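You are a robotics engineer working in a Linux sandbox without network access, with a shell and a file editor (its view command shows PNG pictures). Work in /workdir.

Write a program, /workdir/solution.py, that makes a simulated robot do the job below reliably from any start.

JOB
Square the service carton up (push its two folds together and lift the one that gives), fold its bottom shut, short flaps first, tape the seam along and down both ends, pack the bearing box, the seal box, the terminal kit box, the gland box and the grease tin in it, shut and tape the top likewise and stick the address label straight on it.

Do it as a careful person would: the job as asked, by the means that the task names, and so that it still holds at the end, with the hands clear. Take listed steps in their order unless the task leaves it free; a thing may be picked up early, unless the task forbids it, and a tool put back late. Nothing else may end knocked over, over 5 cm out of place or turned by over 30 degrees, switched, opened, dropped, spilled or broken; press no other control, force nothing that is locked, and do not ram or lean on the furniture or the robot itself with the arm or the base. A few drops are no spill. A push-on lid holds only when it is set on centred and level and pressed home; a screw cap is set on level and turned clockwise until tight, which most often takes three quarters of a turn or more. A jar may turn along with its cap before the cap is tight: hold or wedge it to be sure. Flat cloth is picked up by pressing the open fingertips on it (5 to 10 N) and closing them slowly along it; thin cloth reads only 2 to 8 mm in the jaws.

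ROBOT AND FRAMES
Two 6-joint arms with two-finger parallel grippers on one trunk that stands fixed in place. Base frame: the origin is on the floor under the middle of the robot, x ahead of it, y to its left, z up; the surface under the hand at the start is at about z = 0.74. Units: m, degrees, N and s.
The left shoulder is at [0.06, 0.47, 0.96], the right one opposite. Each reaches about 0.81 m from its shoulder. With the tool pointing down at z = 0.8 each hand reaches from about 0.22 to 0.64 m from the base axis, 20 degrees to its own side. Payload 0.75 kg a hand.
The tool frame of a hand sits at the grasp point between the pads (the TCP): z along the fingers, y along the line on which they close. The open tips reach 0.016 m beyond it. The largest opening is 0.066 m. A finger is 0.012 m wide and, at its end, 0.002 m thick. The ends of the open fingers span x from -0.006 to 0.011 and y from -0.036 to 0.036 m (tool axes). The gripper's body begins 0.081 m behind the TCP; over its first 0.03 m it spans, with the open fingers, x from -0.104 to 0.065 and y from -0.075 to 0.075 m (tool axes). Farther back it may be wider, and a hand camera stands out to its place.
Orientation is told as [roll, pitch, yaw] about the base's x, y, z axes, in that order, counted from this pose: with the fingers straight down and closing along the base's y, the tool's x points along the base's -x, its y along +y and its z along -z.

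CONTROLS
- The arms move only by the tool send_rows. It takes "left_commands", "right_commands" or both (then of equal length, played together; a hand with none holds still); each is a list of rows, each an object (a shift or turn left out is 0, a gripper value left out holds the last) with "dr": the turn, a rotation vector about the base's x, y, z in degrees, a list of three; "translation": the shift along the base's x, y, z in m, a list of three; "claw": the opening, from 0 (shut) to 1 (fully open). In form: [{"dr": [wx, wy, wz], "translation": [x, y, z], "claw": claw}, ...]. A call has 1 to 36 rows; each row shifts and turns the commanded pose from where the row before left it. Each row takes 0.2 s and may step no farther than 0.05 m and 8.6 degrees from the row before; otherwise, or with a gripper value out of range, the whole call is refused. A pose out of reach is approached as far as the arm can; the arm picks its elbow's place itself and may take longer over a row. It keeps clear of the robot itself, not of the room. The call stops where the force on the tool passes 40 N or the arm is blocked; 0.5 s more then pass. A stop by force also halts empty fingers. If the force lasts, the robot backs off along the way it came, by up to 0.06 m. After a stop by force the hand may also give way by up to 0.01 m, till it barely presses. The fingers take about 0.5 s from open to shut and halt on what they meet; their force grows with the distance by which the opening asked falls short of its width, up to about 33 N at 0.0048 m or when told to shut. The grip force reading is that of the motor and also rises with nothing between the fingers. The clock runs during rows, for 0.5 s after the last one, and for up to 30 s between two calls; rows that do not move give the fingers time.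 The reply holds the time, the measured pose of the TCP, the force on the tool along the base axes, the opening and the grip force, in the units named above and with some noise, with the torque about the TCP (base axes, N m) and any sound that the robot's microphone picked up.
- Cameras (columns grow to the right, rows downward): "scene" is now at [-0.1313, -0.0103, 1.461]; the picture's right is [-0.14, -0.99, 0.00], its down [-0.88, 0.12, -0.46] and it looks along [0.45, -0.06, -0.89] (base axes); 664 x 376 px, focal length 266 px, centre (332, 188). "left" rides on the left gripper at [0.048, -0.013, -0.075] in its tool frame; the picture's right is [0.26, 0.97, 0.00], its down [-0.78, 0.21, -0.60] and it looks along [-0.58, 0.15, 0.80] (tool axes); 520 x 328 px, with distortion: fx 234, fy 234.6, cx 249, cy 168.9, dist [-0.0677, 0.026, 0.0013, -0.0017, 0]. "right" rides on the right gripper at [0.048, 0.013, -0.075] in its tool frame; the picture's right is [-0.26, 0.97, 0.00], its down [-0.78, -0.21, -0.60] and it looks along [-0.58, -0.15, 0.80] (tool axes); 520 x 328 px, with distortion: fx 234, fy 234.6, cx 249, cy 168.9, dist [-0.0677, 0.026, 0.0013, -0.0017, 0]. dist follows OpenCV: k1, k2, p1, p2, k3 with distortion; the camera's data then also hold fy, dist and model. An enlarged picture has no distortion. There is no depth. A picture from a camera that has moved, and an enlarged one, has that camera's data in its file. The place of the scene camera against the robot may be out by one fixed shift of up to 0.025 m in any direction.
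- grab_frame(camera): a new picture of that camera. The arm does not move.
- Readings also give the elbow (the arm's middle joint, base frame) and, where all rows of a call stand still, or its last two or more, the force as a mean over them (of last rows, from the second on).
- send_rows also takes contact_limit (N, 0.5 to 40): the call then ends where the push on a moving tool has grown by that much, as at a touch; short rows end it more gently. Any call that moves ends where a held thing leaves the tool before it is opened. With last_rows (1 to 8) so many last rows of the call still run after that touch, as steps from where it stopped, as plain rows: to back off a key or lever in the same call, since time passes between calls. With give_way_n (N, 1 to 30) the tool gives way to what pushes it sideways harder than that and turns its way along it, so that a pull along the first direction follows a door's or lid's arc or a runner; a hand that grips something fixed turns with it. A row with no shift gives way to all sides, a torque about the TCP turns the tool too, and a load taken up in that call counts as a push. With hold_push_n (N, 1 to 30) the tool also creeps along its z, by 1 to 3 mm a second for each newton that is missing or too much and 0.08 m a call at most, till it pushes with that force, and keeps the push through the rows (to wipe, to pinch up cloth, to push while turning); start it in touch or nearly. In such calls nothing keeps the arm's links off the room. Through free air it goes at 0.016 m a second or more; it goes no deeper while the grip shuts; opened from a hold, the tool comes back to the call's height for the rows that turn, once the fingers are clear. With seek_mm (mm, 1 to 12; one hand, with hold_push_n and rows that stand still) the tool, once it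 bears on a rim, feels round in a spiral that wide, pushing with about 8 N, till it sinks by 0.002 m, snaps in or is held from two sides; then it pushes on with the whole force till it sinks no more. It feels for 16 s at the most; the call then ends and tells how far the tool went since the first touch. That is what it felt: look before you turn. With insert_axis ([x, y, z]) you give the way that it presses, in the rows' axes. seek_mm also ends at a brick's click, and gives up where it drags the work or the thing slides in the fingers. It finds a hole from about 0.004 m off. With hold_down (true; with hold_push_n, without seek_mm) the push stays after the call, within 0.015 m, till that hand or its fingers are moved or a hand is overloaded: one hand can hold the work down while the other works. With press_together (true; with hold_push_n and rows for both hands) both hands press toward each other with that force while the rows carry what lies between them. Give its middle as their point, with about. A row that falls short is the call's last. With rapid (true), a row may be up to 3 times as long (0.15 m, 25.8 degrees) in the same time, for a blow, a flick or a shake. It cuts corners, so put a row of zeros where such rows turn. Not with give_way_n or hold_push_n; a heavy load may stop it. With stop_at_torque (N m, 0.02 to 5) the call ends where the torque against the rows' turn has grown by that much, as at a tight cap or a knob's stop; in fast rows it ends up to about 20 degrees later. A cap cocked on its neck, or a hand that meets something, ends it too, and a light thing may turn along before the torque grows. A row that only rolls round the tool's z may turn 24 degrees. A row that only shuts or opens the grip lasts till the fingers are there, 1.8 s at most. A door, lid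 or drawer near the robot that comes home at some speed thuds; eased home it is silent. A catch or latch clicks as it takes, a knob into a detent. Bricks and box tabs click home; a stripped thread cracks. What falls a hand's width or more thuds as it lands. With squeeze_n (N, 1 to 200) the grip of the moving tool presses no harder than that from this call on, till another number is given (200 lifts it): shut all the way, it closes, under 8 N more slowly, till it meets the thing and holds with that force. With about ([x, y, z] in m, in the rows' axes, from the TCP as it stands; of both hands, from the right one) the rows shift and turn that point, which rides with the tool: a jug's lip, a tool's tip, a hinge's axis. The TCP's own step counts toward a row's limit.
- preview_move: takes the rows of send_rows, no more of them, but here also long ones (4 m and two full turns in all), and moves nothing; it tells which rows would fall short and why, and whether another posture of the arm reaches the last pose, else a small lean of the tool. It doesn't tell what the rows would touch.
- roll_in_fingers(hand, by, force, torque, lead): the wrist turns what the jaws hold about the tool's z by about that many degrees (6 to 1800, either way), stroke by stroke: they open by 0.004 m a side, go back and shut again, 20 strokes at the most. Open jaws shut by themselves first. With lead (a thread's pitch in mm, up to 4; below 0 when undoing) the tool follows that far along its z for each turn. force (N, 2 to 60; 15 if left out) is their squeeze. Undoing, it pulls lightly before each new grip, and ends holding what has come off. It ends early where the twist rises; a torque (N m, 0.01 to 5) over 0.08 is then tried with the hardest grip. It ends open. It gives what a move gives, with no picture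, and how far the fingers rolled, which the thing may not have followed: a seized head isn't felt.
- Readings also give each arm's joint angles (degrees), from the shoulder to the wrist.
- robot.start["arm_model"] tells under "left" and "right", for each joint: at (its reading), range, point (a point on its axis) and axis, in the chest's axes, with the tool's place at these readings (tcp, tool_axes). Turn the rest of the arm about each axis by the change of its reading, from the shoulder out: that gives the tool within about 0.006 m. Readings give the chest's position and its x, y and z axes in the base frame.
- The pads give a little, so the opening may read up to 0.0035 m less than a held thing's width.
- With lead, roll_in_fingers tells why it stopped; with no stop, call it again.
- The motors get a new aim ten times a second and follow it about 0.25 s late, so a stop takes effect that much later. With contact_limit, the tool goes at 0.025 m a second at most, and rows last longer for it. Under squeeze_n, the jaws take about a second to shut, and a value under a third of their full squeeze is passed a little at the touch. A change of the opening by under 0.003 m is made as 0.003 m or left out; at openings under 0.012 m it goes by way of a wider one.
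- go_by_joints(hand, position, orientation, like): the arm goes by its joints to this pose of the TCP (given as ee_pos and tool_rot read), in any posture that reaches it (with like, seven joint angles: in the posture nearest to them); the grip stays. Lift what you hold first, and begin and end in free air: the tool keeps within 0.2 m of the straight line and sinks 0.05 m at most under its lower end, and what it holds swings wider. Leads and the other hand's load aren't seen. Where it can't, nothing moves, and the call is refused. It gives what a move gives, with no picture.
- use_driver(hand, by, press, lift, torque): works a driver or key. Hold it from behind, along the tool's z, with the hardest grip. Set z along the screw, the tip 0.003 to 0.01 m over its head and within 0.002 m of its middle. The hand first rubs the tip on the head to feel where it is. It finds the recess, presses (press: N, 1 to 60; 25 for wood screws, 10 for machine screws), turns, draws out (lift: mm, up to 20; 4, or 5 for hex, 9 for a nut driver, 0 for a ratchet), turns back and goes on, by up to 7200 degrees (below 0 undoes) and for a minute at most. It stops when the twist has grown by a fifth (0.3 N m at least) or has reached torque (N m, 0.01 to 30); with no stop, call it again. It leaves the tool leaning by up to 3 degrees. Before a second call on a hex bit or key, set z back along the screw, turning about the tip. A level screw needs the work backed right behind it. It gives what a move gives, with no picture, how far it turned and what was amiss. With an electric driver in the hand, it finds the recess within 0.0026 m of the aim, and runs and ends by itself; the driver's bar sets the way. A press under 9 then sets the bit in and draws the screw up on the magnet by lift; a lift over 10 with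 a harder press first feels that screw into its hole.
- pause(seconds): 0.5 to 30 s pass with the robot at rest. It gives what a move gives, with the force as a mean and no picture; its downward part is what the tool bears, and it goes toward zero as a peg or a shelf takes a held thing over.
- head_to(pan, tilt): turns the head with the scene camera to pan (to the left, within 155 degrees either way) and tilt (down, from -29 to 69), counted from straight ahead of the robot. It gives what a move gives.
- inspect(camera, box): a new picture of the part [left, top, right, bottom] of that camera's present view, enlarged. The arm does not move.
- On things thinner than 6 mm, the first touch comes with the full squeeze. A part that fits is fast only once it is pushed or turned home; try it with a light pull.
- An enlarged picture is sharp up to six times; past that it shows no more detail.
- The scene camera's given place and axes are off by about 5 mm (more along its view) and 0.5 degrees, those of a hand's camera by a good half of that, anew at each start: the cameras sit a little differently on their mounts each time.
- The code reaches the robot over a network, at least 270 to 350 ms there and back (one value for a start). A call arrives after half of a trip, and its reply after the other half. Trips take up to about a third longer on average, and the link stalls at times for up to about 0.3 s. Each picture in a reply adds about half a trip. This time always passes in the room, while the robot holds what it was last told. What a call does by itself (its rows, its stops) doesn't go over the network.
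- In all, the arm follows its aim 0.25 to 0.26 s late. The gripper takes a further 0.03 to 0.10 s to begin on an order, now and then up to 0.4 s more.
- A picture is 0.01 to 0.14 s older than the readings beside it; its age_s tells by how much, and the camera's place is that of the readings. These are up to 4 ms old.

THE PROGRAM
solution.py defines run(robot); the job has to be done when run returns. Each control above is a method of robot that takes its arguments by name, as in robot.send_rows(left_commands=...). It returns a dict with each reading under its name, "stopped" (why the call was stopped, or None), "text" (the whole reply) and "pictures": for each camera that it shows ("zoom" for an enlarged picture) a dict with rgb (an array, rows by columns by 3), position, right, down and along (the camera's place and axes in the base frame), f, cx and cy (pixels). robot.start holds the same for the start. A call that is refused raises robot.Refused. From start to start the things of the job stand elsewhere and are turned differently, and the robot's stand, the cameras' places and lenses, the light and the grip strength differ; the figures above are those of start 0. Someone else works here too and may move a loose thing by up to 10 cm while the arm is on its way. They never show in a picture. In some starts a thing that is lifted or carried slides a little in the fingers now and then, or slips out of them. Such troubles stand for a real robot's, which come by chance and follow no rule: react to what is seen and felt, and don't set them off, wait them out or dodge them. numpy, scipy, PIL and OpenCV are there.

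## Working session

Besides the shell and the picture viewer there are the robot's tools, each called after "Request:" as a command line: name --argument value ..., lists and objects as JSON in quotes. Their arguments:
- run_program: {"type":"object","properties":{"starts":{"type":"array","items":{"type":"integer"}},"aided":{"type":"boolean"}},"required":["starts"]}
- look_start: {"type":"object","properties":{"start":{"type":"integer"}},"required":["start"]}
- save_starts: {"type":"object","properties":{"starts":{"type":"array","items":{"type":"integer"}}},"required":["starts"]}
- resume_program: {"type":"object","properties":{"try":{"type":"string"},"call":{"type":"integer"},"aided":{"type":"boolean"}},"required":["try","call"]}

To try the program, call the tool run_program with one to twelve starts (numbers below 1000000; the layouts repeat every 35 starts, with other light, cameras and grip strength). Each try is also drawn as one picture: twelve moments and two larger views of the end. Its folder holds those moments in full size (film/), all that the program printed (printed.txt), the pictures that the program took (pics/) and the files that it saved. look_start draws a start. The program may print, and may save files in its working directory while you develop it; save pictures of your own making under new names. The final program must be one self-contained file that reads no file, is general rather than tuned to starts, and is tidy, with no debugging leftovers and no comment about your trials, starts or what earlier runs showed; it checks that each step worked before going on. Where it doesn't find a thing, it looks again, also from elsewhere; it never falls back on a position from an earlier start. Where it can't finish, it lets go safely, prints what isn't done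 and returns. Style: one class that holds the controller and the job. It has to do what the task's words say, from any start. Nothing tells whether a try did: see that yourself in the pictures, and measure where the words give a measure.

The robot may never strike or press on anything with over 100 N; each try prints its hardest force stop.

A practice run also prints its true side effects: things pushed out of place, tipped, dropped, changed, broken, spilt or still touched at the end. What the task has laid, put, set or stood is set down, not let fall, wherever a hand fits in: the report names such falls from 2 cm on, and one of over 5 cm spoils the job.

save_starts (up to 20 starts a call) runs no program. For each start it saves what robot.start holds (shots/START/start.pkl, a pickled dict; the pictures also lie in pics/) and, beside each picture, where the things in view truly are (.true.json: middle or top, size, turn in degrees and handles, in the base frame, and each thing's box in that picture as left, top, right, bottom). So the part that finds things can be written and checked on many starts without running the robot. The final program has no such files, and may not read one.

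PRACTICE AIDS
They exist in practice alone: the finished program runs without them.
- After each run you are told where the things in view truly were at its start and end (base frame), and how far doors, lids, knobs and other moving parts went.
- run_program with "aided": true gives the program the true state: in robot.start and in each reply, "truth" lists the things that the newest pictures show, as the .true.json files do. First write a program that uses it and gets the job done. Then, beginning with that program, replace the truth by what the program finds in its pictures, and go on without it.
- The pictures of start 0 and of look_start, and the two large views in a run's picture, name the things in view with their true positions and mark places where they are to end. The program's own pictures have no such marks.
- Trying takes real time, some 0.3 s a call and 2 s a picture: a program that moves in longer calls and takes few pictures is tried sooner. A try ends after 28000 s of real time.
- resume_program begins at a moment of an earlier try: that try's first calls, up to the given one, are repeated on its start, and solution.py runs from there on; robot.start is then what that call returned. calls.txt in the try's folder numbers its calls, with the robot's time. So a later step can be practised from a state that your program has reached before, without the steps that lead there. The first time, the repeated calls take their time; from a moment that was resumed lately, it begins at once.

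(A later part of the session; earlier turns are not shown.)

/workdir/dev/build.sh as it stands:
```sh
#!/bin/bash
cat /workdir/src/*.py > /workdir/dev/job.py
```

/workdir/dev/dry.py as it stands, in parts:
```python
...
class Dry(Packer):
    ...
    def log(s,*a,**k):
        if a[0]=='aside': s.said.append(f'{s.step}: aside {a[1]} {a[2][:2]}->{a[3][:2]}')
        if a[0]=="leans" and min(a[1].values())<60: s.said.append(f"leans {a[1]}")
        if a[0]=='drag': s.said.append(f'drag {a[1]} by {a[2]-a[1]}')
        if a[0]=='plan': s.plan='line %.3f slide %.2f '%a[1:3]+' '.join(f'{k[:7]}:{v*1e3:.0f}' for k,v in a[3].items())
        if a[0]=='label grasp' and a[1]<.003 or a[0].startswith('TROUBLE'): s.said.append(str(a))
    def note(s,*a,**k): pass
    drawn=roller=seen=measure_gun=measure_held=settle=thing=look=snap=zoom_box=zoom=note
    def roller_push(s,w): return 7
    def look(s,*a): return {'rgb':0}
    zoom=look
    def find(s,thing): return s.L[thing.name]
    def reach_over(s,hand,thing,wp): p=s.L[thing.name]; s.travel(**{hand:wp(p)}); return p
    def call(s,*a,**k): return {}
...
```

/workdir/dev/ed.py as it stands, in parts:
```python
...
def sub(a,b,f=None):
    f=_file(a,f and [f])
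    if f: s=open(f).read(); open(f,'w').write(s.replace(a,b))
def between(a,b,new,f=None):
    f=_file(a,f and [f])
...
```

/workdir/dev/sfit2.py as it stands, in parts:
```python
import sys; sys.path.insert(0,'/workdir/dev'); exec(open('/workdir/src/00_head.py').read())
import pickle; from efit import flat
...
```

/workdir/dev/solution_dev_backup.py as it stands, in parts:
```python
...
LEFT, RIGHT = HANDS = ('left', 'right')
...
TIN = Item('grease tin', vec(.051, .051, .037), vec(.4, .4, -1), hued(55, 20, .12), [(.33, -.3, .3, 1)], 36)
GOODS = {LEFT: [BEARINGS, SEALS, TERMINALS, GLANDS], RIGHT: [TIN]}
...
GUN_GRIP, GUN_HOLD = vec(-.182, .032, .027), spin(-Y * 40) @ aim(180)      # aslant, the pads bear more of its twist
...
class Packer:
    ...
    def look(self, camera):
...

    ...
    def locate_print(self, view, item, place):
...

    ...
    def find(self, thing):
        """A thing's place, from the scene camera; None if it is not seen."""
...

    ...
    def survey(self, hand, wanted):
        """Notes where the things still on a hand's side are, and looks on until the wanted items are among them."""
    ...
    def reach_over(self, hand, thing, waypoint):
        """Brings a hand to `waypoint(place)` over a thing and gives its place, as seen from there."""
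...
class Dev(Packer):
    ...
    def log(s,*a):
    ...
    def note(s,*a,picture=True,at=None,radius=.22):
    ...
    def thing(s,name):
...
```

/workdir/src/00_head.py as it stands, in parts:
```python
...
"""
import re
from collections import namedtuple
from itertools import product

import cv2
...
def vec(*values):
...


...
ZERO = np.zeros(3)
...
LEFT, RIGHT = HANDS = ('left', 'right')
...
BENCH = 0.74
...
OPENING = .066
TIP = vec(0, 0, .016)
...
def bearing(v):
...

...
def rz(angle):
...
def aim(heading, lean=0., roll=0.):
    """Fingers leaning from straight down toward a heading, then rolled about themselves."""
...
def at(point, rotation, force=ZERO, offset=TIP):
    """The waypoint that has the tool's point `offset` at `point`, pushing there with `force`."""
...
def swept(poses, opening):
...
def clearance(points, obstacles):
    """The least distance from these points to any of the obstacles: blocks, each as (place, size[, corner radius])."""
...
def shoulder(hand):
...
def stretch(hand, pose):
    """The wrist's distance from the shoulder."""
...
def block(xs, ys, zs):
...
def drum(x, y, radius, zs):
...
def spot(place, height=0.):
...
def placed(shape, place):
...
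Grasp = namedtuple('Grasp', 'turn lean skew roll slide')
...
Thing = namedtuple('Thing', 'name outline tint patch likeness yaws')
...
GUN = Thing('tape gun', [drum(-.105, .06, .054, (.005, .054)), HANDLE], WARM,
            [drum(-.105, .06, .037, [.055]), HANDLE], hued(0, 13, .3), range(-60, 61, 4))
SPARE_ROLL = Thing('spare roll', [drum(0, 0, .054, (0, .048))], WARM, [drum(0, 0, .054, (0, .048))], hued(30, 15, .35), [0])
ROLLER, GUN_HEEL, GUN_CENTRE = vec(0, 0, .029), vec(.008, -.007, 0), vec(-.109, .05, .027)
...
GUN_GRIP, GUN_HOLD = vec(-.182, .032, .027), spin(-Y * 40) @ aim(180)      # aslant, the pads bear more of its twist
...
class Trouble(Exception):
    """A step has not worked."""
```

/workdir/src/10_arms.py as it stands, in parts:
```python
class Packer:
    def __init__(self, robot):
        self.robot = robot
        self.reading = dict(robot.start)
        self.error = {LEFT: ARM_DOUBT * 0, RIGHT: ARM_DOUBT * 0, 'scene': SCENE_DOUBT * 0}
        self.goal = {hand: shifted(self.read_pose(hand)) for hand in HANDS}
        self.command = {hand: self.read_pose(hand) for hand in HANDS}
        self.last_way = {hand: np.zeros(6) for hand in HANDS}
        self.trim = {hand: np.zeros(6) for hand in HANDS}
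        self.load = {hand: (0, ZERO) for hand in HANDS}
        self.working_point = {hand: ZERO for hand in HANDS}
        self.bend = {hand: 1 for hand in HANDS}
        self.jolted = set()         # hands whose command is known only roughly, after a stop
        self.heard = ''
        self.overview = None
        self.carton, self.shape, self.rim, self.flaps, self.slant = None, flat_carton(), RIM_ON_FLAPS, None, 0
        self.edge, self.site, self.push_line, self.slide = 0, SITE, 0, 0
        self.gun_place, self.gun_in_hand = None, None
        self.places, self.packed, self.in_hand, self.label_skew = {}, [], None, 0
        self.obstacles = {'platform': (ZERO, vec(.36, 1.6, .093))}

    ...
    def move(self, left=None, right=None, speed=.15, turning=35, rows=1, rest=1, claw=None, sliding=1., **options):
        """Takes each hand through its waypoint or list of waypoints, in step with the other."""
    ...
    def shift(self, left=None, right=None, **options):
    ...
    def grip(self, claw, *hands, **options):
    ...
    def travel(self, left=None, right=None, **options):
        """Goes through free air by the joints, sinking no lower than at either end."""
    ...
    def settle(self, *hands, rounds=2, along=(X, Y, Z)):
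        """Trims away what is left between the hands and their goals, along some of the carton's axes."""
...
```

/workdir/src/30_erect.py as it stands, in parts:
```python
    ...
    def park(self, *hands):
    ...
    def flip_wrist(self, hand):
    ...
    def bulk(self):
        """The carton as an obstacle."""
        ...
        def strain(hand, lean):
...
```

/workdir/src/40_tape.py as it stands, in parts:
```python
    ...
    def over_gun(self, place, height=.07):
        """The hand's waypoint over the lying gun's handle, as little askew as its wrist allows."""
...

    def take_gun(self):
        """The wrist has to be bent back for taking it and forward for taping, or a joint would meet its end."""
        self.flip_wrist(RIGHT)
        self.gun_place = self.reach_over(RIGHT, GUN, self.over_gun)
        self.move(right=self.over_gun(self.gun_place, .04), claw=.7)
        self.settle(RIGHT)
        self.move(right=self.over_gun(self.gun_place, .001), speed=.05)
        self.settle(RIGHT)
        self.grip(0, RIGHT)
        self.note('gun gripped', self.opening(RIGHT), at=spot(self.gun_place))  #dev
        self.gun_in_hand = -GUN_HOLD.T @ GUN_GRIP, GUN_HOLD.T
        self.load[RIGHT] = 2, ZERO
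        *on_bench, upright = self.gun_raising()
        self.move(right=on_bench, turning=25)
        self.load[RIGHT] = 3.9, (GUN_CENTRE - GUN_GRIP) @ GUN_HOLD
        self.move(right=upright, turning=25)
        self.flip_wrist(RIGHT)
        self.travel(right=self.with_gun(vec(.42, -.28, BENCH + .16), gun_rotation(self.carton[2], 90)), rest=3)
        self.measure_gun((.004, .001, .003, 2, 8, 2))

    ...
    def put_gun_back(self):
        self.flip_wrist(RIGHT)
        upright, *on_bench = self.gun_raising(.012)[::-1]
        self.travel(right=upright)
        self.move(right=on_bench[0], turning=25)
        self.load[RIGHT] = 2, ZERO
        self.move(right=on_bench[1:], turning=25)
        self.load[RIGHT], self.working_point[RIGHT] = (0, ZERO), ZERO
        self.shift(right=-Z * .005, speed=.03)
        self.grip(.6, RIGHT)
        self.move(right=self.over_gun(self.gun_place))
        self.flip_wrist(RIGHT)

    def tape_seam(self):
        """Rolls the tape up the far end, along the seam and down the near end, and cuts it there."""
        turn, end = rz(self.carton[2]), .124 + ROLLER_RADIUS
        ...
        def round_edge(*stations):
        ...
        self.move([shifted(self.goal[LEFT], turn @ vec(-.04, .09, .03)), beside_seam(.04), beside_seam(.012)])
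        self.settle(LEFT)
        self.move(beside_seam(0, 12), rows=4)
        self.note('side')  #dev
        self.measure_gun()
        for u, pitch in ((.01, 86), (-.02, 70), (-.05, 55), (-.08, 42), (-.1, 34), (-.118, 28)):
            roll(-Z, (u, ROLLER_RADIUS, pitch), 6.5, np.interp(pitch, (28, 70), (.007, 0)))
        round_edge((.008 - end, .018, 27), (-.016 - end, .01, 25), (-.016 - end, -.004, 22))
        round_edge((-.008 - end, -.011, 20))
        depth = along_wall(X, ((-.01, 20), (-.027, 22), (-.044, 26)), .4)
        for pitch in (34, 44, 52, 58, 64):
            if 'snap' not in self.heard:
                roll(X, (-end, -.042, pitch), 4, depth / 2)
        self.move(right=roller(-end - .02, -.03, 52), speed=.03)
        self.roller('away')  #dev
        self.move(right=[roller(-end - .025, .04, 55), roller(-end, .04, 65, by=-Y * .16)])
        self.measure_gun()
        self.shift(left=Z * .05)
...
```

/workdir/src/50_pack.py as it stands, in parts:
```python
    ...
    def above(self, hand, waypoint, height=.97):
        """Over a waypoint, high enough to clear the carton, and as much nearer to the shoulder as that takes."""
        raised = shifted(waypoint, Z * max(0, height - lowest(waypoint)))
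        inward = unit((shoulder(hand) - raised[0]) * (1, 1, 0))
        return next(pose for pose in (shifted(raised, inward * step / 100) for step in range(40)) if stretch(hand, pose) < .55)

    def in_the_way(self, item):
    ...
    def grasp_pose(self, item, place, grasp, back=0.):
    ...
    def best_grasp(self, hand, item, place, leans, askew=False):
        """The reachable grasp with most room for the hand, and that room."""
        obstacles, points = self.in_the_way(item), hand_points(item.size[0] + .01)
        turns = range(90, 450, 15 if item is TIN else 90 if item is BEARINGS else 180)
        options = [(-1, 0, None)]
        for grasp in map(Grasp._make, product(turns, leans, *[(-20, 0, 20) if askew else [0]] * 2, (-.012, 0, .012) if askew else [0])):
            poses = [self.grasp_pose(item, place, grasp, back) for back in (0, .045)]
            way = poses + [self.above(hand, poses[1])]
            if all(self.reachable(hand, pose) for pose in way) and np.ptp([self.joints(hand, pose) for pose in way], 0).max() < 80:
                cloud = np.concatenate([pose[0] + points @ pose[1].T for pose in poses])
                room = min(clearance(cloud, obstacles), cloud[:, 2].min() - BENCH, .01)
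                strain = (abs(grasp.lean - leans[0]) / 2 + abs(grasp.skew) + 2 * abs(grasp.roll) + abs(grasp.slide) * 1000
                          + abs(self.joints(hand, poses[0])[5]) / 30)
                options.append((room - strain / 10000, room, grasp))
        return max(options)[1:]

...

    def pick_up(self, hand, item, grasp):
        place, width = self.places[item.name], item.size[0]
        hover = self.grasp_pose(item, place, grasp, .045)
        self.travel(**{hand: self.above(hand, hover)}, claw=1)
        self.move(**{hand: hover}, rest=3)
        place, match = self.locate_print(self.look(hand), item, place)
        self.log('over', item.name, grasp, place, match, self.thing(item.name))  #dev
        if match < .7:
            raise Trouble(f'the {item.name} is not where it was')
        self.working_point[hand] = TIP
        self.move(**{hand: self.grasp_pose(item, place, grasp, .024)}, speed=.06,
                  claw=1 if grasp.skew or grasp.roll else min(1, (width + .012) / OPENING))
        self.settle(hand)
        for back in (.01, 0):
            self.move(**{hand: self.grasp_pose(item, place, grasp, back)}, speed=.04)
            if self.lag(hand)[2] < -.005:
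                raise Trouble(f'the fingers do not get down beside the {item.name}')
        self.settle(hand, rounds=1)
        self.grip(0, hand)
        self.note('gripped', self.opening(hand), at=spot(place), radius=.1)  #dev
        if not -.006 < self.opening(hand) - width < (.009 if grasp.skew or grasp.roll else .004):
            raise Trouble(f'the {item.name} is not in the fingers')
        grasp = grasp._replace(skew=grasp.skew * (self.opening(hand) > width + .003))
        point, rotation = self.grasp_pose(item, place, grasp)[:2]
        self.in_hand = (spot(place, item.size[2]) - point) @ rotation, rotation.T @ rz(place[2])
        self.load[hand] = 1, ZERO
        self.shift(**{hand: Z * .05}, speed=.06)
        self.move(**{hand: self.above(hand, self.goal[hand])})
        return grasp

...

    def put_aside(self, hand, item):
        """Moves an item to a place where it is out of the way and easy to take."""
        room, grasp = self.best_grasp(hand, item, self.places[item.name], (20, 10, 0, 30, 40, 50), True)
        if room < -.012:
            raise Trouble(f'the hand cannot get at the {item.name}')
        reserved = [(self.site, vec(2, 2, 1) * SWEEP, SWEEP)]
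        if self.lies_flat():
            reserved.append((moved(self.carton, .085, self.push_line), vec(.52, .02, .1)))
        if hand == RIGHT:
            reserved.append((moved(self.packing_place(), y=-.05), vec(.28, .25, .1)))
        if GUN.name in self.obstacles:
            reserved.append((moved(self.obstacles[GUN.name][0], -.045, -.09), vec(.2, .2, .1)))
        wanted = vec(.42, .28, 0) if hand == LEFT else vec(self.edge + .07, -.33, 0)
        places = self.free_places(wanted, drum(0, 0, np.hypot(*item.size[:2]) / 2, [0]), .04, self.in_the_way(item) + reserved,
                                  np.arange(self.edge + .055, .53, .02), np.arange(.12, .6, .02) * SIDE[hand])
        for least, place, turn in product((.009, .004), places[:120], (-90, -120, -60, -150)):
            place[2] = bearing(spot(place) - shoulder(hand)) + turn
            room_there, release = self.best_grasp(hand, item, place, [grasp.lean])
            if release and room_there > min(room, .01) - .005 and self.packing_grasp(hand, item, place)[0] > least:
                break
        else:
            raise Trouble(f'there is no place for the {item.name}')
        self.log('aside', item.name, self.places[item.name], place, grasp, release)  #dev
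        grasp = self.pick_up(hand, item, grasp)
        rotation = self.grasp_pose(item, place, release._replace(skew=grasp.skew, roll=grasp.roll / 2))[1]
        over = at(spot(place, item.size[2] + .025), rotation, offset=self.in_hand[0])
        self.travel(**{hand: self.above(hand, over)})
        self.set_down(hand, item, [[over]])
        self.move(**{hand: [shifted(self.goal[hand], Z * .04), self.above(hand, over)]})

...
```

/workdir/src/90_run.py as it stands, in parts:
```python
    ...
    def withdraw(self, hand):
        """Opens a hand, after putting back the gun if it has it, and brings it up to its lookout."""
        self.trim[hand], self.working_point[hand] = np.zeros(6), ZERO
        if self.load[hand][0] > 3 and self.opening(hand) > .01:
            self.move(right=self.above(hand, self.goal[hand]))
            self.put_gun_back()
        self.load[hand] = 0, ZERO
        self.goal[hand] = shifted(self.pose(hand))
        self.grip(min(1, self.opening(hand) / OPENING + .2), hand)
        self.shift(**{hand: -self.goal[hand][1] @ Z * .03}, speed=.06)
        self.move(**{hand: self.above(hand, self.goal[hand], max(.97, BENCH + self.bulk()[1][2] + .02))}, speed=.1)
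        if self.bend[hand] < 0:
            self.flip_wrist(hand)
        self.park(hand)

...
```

```bash
cd /workdir && cat dev/ed.py && cat > /tmp/e1.py <<'E'
from ed import *
f='src/50_pack.py'
sub("options = [(-1, 0, None)]","options = [(-1, -1, None)]",f=f)
sub("""        for grasp in map(Grasp._make, product(turns, leans, *[(-20, 0, 20) if askew else [0]] * 2, (-.012, 0, .012) if askew else [0])):
""","""        slants = ((0, 0), (-20, 0), (20, 0), (0, -20), (0, 20)) if askew else [(0, 0)]
        for turn, lean, slant, slide in product(turns, leans, slants, (-.012, 0, .012) if askew else [0]):
            grasp = Grasp(turn, lean, *slant, slide)
""",f=f)
sub('''    def put_aside(self, hand, item):
        """Moves an item to a place where it is out of the way and easy to take."""
        room, grasp = self.best_grasp(hand, item, self.places[item.name], (20, 10, 0, 30, 40, 50), True)
        if room < -.012:
            raise Trouble(f'the hand cannot get at the {item.name}')
''','''    def drag_out(self, hand, item):
        """Draws an item that cannot be grasped where it lies into the open, under the shut fingertips."""
        def on_top(place, slant, height=0.):
            return at(spot(place, item.size[2] + height), aim(*slant), -Z * 4 * (height == 0))

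        def hand_room(places, slant):
            poses = [on_top(place, slant, height) for place in places for height in (0, .05)]
            return min(clearance(swept(poses, 0), obstacles), .01) - max(self.strain(hand, pose) for pose in poses)

        def merit(end):
            way = np.linspace(start, end, 6)[1:]
            gap = clearance(np.concatenate([placed([base], place)[0] for place in way]), obstacles)
            return (3 * min(gap, hand_room(way, slant), end[0] - self.edge - .05, .005) - np.linalg.norm(end - start) / 50
                    + max(self.best_grasp(hand, item, end, (20, 10, 0, 30))[0], -.02 - stretch(hand, on_top(end, slant)) / 20))

        start, obstacles = self.places[item.name], self.in_the_way(item)
        base = block(*(np.linspace(-.5, .5, 5) * item.size[axis] for axis in (0, 1)), [0])
        slant = max(product(bearing(spot(start) - shoulder(hand)) + vec(0, -20, 20, -45, 45), range(15, 66, 5)),
                    key=lambda slant: hand_room([start], slant))
        way = max((rz(heading) @ X * length for heading, length in product(range(0, 360, 20), (.04, .07, .1, .13, .16))),
                  key=lambda way: merit(start + way))
        self.log('drag out', item.name, start, way, slant, hand_room([start], slant), merit(start + way))  #dev
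        if hand_room([start], slant) < -.005:
            raise Trouble(f'the hand cannot get at the {item.name}')
        start = self.hover(hand, item, on_top(start, slant, .05))
        self.move(**{hand: on_top(start, slant, .012)}, speed=.06, claw=0)
        self.settle(hand)
        self.move(**{hand: on_top(start, slant)}, rows=4)
        self.move(**{hand: on_top(start + way, slant)}, speed=.03)
        self.note('dragged', self.thing(item.name), at=spot(start + way))  #dev
        self.move(**{hand: [lifted := on_top(start + way, slant, .05), self.above(hand, lifted)]}, speed=.08)

    def put_aside(self, hand, item):
        """Moves an item to a place where it is out of the way and easy to take."""
        room, grasp = self.best_grasp(hand, item, self.places[item.name], (20, 10, 0, 30, 40, 50), True)
        if room < -.004:
            return self.drag_out(hand, item)
''',f=f)
sub('''    def pick_up(self, hand, item, grasp):
        place, width = self.places[item.name], item.size[0]
        hover = self.grasp_pose(item, place, grasp, .045)
        self.travel(**{hand: self.above(hand, hover)}, claw=1)
        self.move(**{hand: hover}, rest=3)
        place, match = self.locate_print(self.look(hand), item, place)
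        self.log('over', item.name, grasp, place, match, self.thing(item.name))  #dev
        if match < .7:
            raise Trouble(f'the {item.name} is not where it was')
        self.working_point[hand] = TIP
''','''    def hover(self, hand, item, waypoint):
        """Brings a hand to a waypoint over an item and gives the item's place, as seen from there."""
        self.travel(**{hand: self.above(hand, waypoint)}, claw=1)
        self.move(**{hand: waypoint}, rest=3)
        place, match = self.locate_print(self.look(hand), item, self.places[item.name])
        self.log('over', item.name, place, match, self.thing(item.name))  #dev
        if match < .7:
            raise Trouble(f'the {item.name} is not where it was')
        self.working_point[hand] = TIP
        return place

    def pick_up(self, hand, item, grasp):
        place, width = self.hover(hand, item, self.grasp_pose(item, self.places[item.name], grasp, .045)), item.size[0]
''',f=f)
f='src/40_tape.py'
sub('''    def take_gun(self):
        """The wrist has to be bent back for taking it and forward for taping, or a joint would meet its end."""
        self.flip_wrist(RIGHT)
''','''    def by_handle(self, place, height=.07):
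        return at(placed([GUN_GRIP - X * .02], place)[0] + Z * height, aim(place[2], 5), offset=ZERO)

    def slide_gun(self, by):
        """Pushes the lying gun along the bench by its handle."""
        place = self.reach_over(RIGHT, GUN, self.by_handle)
        self.move(right=self.by_handle(place, .04), claw=.7)
        self.settle(RIGHT)
        self.move(right=self.by_handle(place, .003), speed=.05)
        self.settle(RIGHT)
        self.grip(0, RIGHT)
        self.move(right=self.by_handle(place + by, .003), speed=.04)
        self.grip(.7, RIGHT)
        self.note('gun slid', by, self.thing(GUN.name), at=spot(place))  #dev
        self.move(right=[lifted := self.by_handle(place + by), self.above(RIGHT, lifted)])
        self.gun_slid = self.gun_slid + by
        self.park(RIGHT)

    def free_gun(self):
        """Where the gun lies so near that the hand would meet the robot in taking it, it is first pushed out."""
        def hand_room(place):
            return clearance(swept([self.over_gun(place, height) for height in (0, .07)], OPENING), [self.obstacles['platform']])

        def cost(by):
            track = np.concatenate([part for share in (.5, 1) for part in placed([GUN_PLAN], place + by * share)])
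            return 20 * max(0, .02 - hand_room(place + by)) + 10 * max(0, .008 - clearance(track, others)) + np.linalg.norm(by)

        self.survey(RIGHT, [])
        others = [obstacle for name, obstacle in self.obstacles.items() if 'gun' not in name] + [self.bulk()]
        if (place := self.find(GUN)) is not None and hand_room(place) < .004:
            self.slide_gun(min(block(np.arange(.02, .15, .01), np.arange(-.08, .081, .02), [0]), key=cost))

    def take_gun(self):
        """The wrist has to be bent back for taking it and forward for taping, or a joint would meet its end."""
        self.flip_wrist(RIGHT)
''',f=f)
sub('''        self.move(right=self.over_gun(self.gun_place))
        self.flip_wrist(RIGHT)
''','''        self.move(right=self.over_gun(self.gun_place))
        self.flip_wrist(RIGHT)
        if self.gun_slid.any():
            self.slide_gun(-self.gun_slid)
''',f=f)
sub("round_edge((-.008 - end, -.011, 20))","round_edge((-.008 - end, -.014, 20))",f=f)
sub("((-.01, 20), (-.027, 22), (-.044, 26))","((-.013, 20), (-.028, 22), (-.044, 26))",f=f)
sub("self.gun_place, self.gun_in_hand = None, None","self.gun_place, self.gun_in_hand, self.gun_slid = None, None, ZERO",f='src/10_arms.py')
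sub("SPARE_ROLL = Thing(","GUN_PLAN = np.r_[drum(-.105, .06, .054, [0]), block(np.arange(-.29, .02, .02), (-.005, .045), [0])]\nSPARE_ROLL = Thing(",f='src/00_head.py')
sub("import re\nfrom collections import namedtuple\n","import re\nfrom collections import namedtuple\nfrom contextlib import suppress\n",f='src/00_head.py')
f='src/90_run.py'
sub('''        self.shift(**{hand: -self.goal[hand][1] @ Z * .03}, speed=.06)
        self.move(**{hand: self.above(hand, self.goal[hand], max(.97, BENCH + self.bulk()[1][2] + .02))}, speed=.1)
''','''        with suppress(Trouble):
            self.shift(**{hand: -self.goal[hand][1] @ Z * .03}, speed=.06)
        with suppress(Trouble):
            self.move(**{hand: self.above(hand, self.goal[hand], max(.97, BENCH + self.bulk()[1][2] + .02))}, speed=.1)
''',f=f)
E
PYTHONPATH=dev python3 /tmp/e1.py; grep -n "def hold_flaps" -B3 -A28 src/30_erect.py; cat src/60_close.py; cat dev/synth.py | head -50
```

```text
"sub(a,b): replaces a unique text in src/*.py; between(a,b,new): from a up to b. Failures are reported, the rest goes on."
import glob
def _file(a,files):
    hit=[f for f in files or sorted(glob.glob('/workdir/src/*.py')) if a in open(f).read()]
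    if len(hit)!=1 or open(hit[0]).read().count(a)!=1: print('FAILED',len(hit),repr(a[:90])); return None
    return hit[0]
def sub(a,b,f=None):
    f=_file(a,f and [f])
    if f: s=open(f).read(); open(f,'w').write(s.replace(a,b))
def between(a,b,new,f=None):
    f=_file(a,f and [f])
    if f: s=open(f).read(); i=s.index(a); j=s.index(b,i) if b else len(s); open(f,'w').write(s[:i]+new+s[j:])
412-        self.move(flap(LEFT, 0, .1, .04), flap(RIGHT, 0, .1, .04), speed=.1)
413-        self.find_standing(90, 48)
414-
415:    def hold_flaps(self):
416-        """Brings both long flaps down and leaves the left hand's fingers on them, one on each."""
417-        def left(angle, gap=.008, push=0.):
418-            return self.on_flap(Y, angle, aim(0, 40), .06, gap, push, vec(-.03, -OPENING / 2, 0))
419-
420-        def right(angle, radius=.06, gap=.008, push=0.):
421-            return self.on_flap(-Y, angle, aim(90, 45), radius, gap, push, X * .07)
422-
423-        self.travel(shifted(left(45, .04), Z * .03), right(0, .1, .03), claw={LEFT: 1, RIGHT: .4})
424-        self.move(left(45, .04), right(45, gap=.02))
425-        self.settle(*HANDS)
426-        self.move(right=[right(angle, push=(angle - 30) / 10) for angle in (45, 60, 75, 90)], speed=.05)
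427-        self.move([left(angle, push=(angle - 30) / 6) for angle in (45, 60, 75, 90)], speed=.05)
428-        self.move(right=[right(90, gap=.03), right(0, .1, .06)])
429-        self.settle(LEFT, along=[Y])
430-        self.note('held', self.carton_point(LEFT))  #dev
431-        shut, views = standing_carton(self.rim, [90] * 4), []
432-        for eye in placed([vec((.2, -.13, .13), (0, -.22, .2), (-.17, -.17, .17)) + Z * self.rim], self.carton)[0]:
433-            self.travel(right=facing(RIGHT, eye, spot(self.carton, self.rim - .02)), claw=1, rest=3)
434-            views.append(self.look(RIGHT))
435-        self.carton, share = self.locate(shut, self.carton, views, doubt=(.008, .008, 2))
436-        self.drawn('carton', views, placed(shut, self.carton), self.carton, [share, share])  #dev
437-        if share < .25:
438-            raise Trouble('the carton has been pushed away')

    # ---- Closing and labelling ----

    def close_front_flap(self):
        """Turns the carton to where both hands reach its short flaps, and bends the front flap upright again."""
        self.find_standing(0, (AJAR, 0), 8)
        self.take_long_flaps()
        self.slide_to(vec(max(.355, self.edge + .065), self.site[1] + .01, -60))
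        self.bend_front_flap((10, 20), 2)
        self.leave_long_flaps()
        self.find_standing(0, 0, 6)

    def fold_short_top_flaps(self):
        self.fold_short_flaps(146)
        self.find_standing(90, 0, 5)

    def turn_back(self):
        self.take_long_flaps()
        self.slide_to(self.taping_place())
        self.leave_long_flaps()
        self.find_standing(90, 0, 5)
"Layouts as name -> place; real ones from layouts.pkl, synthetic ones mixed from them."
import sys,pickle; sys.path.insert(0,'/workdir/dev')
from job import *
ITEMS=GOODS[LEFT]+[TIN]
def obstacles(L):
    o={i.name:(L[i.name],i.size,.0255*(i is TIN)) for i in ITEMS}
    o['feeder']=(moved(L['address label'],y=.026),FEEDER); g=L['tape gun']
    o['gun roll']=(moved(g,-.105,.06),vec(.11,.11,.058),.055); o['gun']=(moved(g,-.142,.02),vec(.31,.05,.055))
    o["poster"]=(L["poster"],vec(.42,.193,.135)); o['platform']=(ZERO,vec(.36,1.6,.093))
    for k,d in(('roll l',(.05,.48,0)),('roll r',(.01,-.65,0))): o[k]=(L['nominal']+d,vec(.108,.108,.048),.054)
    return o
def real():
    out={}
    for n,T in sorted(pickle.load(open('/workdir/dev/layouts.pkl','rb')).items()):
        P=lambda k:vec(*T[k]['centre'][:2],T[k].get('yaw',0)); r=P('parcel tape roll')*(1,1,0); nom=r-(.05,.48,0) if r[1]>0 else r+(-.01,.65,0)
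        L={i.name:P(i.name) for i in ITEMS+[LABEL]}; L.update({'nominal':nom,'c':P('c'),'tape gun':moved(P('red tape gun'),.142,-.051),'poster':P('leaflet') if 'leaflet' in T else nom+(.399,-.105,-90)}); out[n]=L
    return out
def ring(o):
    p,s=o[:2]; pts=drum(0,0,s[0]/2,[0]) if len(o)>2 and o[2] else block(np.linspace(-.5,.5,9)*s[0],np.linspace(-.5,.5,9)*s[1],[0]); return placed([pts],p)[0]
def synthetic(seed):
    r=np.random.default_rng(seed); U=r.uniform; nom=vec(r.choice([.39,.44,.49]),r.choice([-.065,-.015,.035,.085,.135]),0); J=lambda a:vec(U(-.06,.06),U(-.04,.04),U(-a,a))
    R=list(real().values())
    while True:
        L={'nominal':nom,'c':nom+(0,0,-90)+J(15),'tape gun':moved(nom+(.04,-.42,10)+J(25)*(.75,.9,1),.142,-.051),'address label':nom+(.14,.24,-90)+J(30)*(1,2.2,1),'poster':nom+(.36,-.1,-90)+J(17)*(1.1,2.5,1)}
        for i in ITEMS: L[i.name]=vec(5,5,0)
        o=obstacles(L); o['c']=(moved(L['c'],.085),vec(.413,.274,.012)); names=['c','feeder','gun roll','gun','poster']
        ok=lambda k,others:clearance(ring(o[k]),[o[j] for j in others if j!=k and not(k[:3]==j[:3]=='gun')])>.004
        if L["c"][0]>.505 or not all(ok(k,names+['roll l','roll r']) for k in names): continue
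        for i in ITEMS:
            for _ in range(200):
                L[i.name]=nom+(vec(U(-.145,-.01),U(-.39,-.32),0) if i is TIN else vec(U(-.16,.15 if r.random()<.35 else .03),U(.09,.41),U(0,360))); o[i.name]=(L[i.name],i.size,.0255*(i is TIN))
                if ok(i.name,names+['roll l']): break
            names.append(i.name)
        return L
```

```bash
cd /workdir && cat > /tmp/e2.py <<'E'
from ed import *
f='src/40_tape.py'
between('    def free_gun(self):','''        self.move(right=self.over_gun(self.gun_place, .04), claw=.7)''','''    def room_at_gun(self, place):
        """How far the hand keeps from the robot's platform in taking the gun."""
        return clearance(swept([self.over_gun(place, height) for height in (0, .07)], OPENING), [self.obstacles['platform']])

    def free_gun(self):
        """Pushes the gun out if it lies too near to the robot to be taken."""
        def cost(by):
            track = np.concatenate([placed([GUN_PLAN], place + by * share)[0] for share in (.5, 1)])
            return 20 * max(0, .02 - self.room_at_gun(place + by)) + 10 * max(0, .008 - clearance(track, others)) + np.linalg.norm(by)

        self.park(RIGHT)
        others = [obstacle for name, obstacle in self.obstacles.items() if 'gun' not in name] + [self.bulk()]
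        if (place := self.find(GUN)) is not None and self.room_at_gun(place) < .006:
            self.slide_gun(min(block(np.arange(.02, .15, .01), np.arange(-.08, .081, .02), [0]), key=cost))

    def take_gun(self):
        """The wrist has to be bent back for taking it and forward for taping, or a joint would meet its end."""
        self.free_gun()
        self.flip_wrist(RIGHT)
        self.gun_place = self.reach_over(RIGHT, GUN, self.over_gun)
        if self.room_at_gun(self.gun_place) < -.012:
            raise Trouble('the tape gun lies too near to the robot')
''',f=f)
E
PYTHONPATH=dev python3 /tmp/e2.py; grep -n "def over_gun" -A12 src/40_tape.py | grep -n "joints"; sed -n 80,100p dev/dry.py
```

```text
8:16-        return over(*next((way for way in ways if all(-164 < self.joints(RIGHT, over(*way, up))[5] < 0 for up in (0, .07))),
        for k,r in stat.items(): w=worst.setdefault(k,[(0,),(999,)]); w[0]=max(w[0],(round(r[0],3),n)); w[1]=min(w[1],(round(r[1]),int(r[2]),n))
        for k,v in nr.items():
            if v<.003: near.setdefault(k,[]).append((round(v*1e3),n))
    for k,w in worst.items():
        if w[0][0]>.555 or w[1][0]<7 or k[0][:4]=='tape': print(f'{k[0]:24}{k[1]:6}','stretch %.3f (%d)'%w[0],'margin %d q%d (%d)'%w[1])
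    for k,v in near.items(): print('NEAR',*k,len(v),sorted(v)[:5])
```

```bash
cd /workdir && cat > /tmp/e3.py <<'E'
from ed import *
f='src/40_tape.py'
sub("""        return clearance(swept([self.over_gun(place, height) for height in (0, .07)], OPENING), [self.obstacles['platform']])
""","""        pose = placed([GUN_GRIP], place)[0], rz(place[2]) @ GUN_HOLD
        return clearance(swept([pose], OPENING), [self.obstacles['platform']])
""",f=f)
f='dev/dry.py'
sub("""        if a[0]=='drag': s.said""","""        if a[0]=='drag out': s.said.append(f'{s.step}: drag out {a[1]} {a[2]} by {a[3][:2]} {vec(a[4])} {a[5]:.3f} {a[6]:.3f}'); s.item=[i for i in GOODS[LEFT]+[TIN] if i.name==a[1]][0]; s.dragged=a[1],a[2]+a[3]
        if a[0]=='drag': s.said""",f=f)
sub("""    def note(s,*a,**k): pass
    drawn=roller=seen=measure_gun=measure_held=settle=thing=look=snap=zoom_box=zoom=note
""","""    def note(s,*a,**k):
        if a and a[0] is not None and isinstance(a[0],str):
            if a[0]=='dragged': s.L[s.dragged[0]]=s.dragged[1]
            if a[0]=='gun slid': s.L['tape gun']=s.L['tape gun']+a[1]; s.said.append(f'gun {a[1][:2]}')
    def none(s,*a,**k): pass
    drawn=roller=seen=measure_gun=measure_held=settle=thing=look=snap=zoom_box=zoom=none
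""",f=f)
E
PYTHONPATH=dev python3 /tmp/e3.py; time OMP_NUM_THREADS=1 python3 dev/dry.py -c 2>&1 | cut -c1-420
```

```text
0 site [ 0.35 -0.04] line -0.018 slide 0.06 grease :18 | drag [  0.383   0.018 -87.   ] by [-0.028  0.    -3.   ] ; make_room: aside bearing box [0.347 0.21 ]->[0.42 0.22]
1 site [ 0.35 -0.04] line -0.018 slide 0.07 address:15 roll on:19 | drag [  0.436  -0.015 -88.   ] by [-0.03  0.    0.  ] ; pack_seals: aside seal box [0.282 0.242]->[0.297 0.34 ]
2 site [ 0.35 -0.04] line 0.036 slide 0.14 grease :13 tape gu:17 | make_room: aside grease tin [ 0.361 -0.211]->[ 0.36 -0.26] ; pack_tin: aside grease tin [ 0.36 -0.26]->[ 0.3  -0.58]
3 site [ 0.35 -0.04] line 0.000 slide 0.03 platfor:16 termina:9 tape gu:9 | drag [  0.383  -0.044 -78.   ] by [ -0.051   0.025 -12.   ] ; pack_seals: aside seal box [0.471 0.362]->[0.437 0.28 ]
4 site [ 0.35 -0.04] line 0.000 slide 0.10 termina:11 address:8 roll on:18 | make_room: aside bearing box [0.237 0.078]->[0.497 0.3  ]
5 site [ 0.37 -0.05] line -0.018 slide 0.02 bearing:12 grease :6 | pack_bearings: aside bearing box [0.411 0.154]->[0.37 0.2 ] ; pack_terminals: aside terminal kit box [0.554 0.199]->[0.41 0.28]
Traceback (most recent call last):
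  File "/workdir/dev/dry.py", line 83, in <module>
    for n,stat,nr,said,plan in Pool(4).map(one,[(n,L,check,last) for n,L in Ls.items() if not only or n in only]):
        ^^^^^^^^^^^^^^^^^^^
TypeError: cannot unpack non-iterable NoneType object
real	1m16.383s
user	2m28.826s
sys	0m0.346s
```

```bash
cd /workdir && sed -i 's/        except Trouble as e: s.said.append(f.FAIL {s.step} {e} {\[f.lineno for f in traceback.extract_tb(e.__traceback__)\]\[1:3\]}.); break/        except (Trouble,StopIteration,ValueError) as e: s.said.append(f"FAIL {s.step} {e!r} {[f.name+str(f.lineno) for f in traceback.extract_tb(e.__traceback__)][1:5]}"); break/' dev/dry.py; time OMP_NUM_THREADS=1 python3 dev/dry.py -c 6 11 8 9 2>&1 | cut -c1-520
```

```text
6 site [ 0.35 -0.04] line 0.000 slide 0.08 termina:9 grease :14 | FAIL pack_terminals StopIteration() ['pack_terminals1814', 'pack1764', 'fetch1737', 'put_aside1703']
8 site [ 0.35 -0.04] line 0.018 slide 0.06 bearing:20 grease :19 | 
9 site [ 0.35 -0.04] line 0.000 slide 0.16 roll on:18 | make_room: aside terminal kit box [0.435 0.296]->[0.397 0.38 ] ; pack_tin: aside grease tin [ 0.256 -0.265]->[ 0.277 -0.58 ]
11 site [ 0.35 -0.05] line -0.018 slide 0.07 platfor:16 bearing:20 termina:20 roll on:12 | drag [  0.34   -0.015 -90.   ] by [-0.008  0.     0.   ] ; gun [0.06 0.  ] ; gun [-0.06 -0.  ] ; gun [0.06 0.  ] ; gun [-0.06 -0.  ]
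tape_seam               right  stretch 0.527 (11) margin 34 q-2 (6)
tape_seam               left   stretch 0.546 (11) margin 28 q-5 (6)
tape_seamT              right  stretch 0.504 (11) margin 21 q-5 (8)
tape_seamT              left   stretch 0.526 (11) margin 14 q-5 (8)
real	0m17.751s
user	0m28.746s
sys	0m0.164s
```

```bash
cd /workdir && sed -i 's/for step in range(40)) if stretch(hand, pose) < .55)/for step in range(80)) if stretch(hand, pose) < .55)/' src/50_pack.py; time OMP_NUM_THREADS=1 python3 dev/dry.py -c 6 7 10 12 14 16 21 22 23 2>&1 | cut -c1-520; (time OMP_NUM_THREADS=1 python3 dev/dry.py -c -s 24 ) > /tmp/syn.txt 2>&1 &
```

```text
6 site [ 0.35 -0.04] line 0.000 slide 0.08 termina:9 grease :14 | pack_terminals: drag out terminal kit box [  0.615   0.081 119.   ] by [-0.05   0.087] [-35.027  35.   ] 0.010 0.023
7 site [ 0.35 -0.04] line 0.000 slide 0.05  | drag [  0.382  -0.019 -77.   ] by [  0.      0.025 -13.   ] ; make_room: aside gland box [0.33  0.166]->[0.34 0.38] ; pack_terminals: aside terminal kit box [0.567 0.087]->[0.38 0.26]
10 site [ 0.35 -0.05] line -0.018 slide 0.06 address:13 grease :14 | drag [   0.45    -0.097 -104.   ] by [0.    0.025 0.   ] ; pack_bearings: aside bearing box [0.328 0.156]->[0.44 0.3 ] ; pack_glands: aside gland box [0.634 0.267]->[0.42 0.28]
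12 site [ 0.35 -0.04] line -0.018 slide 0.08 address:18 roll on:12 | drag [   0.446    0.031 -102.   ] by [-0.03  0.   12.  ]
14 site [ 0.37 -0.04] line 0.000 slide 0.02 address:19 grease :13 | drag [  0.49   -0.065 -90.   ] by [-0.06  0.    0.  ] ; pack_bearings: aside bearing box [0.413 0.163]->[0.43 0.2 ] ; pack_glands: aside gland box [0.605 0.297]->[0.41 0.28]
16 site [ 0.37 -0.04] line 0.000 slide 0.02 address:19 grease :13 | drag [  0.49   -0.065 -90.   ] by [-0.06  0.    0.  ] ; make_room: aside bearing box [0.336 0.121]->[0.49 0.28] ; pack_terminals: aside terminal kit box [0.491 0.163]->[0.49 0.24]
21 site [ 0.35 -0.04] line -0.018 slide 0.05 gland b:13 | drag [  0.44    0.035 -90.   ] by [-0.03 -0.03  0.  ] ; pack_terminals: aside terminal kit box [0.316 0.41 ]->[0.42 0.28]
22 site [ 0.35 -0.02] line 0.000 slide 0.17 termina:12 | 
23 site [ 0.35 -0.04] line -0.018 slide 0.05 termina:20 | drag [  0.39    0.035 -90.   ] by [-0.03 -0.03  0.  ]
make_room               left   stretch 0.576 (10) margin 10 q2 (10)
square_up               right  stretch 0.571 (22) margin 21 q-2 (22)
fold_long_flaps         left   stretch 0.565 (16) margin 26 q-2 (14)
tape_seam               right  stretch 0.536 (16) margin 31 q-2 (22)
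tape_seam               left   stretch 0.566 (16) margin 28 q-5 (6)
open_front_flap         right  stretch 0.557 (16) margin 20 q-2 (14)
pack_bearings           left   stretch 0.562 (14) margin 12 q-5 (10)
pack_seals              left   stretch 0.562 (14) margin 15 q-2 (14)
pack_terminals          left   stretch 0.562 (14) margin 11 q-5 (21)
pack_glands             left   stretch 0.563 (14) margin 9 q-5 (10)
pack_tin                left   stretch 0.562 (14) margin 36 q-2 (14)
close_front_flap        right  stretch 0.562 (22) margin 25 q5 (22)
tape_seamT              right  stretch 0.518 (22) margin 21 q-5 (6)
tape_seamT              left   stretch 0.547 (16) margin 13 q-5 (22)
NEAR pack_glands left feeder 1 [(2, 10)]
real	0m37.314s
user	1m9.005s
sys	0m0.204s
```

```bash
cd /workdir && sleep 120; cat /tmp/syn.txt | cut -c1-400 | grep -i "fail\|drag out\|gun\|NEAR\|real\|TROUBLE"; python3 dev/go.py
```

```text
(no output)
```

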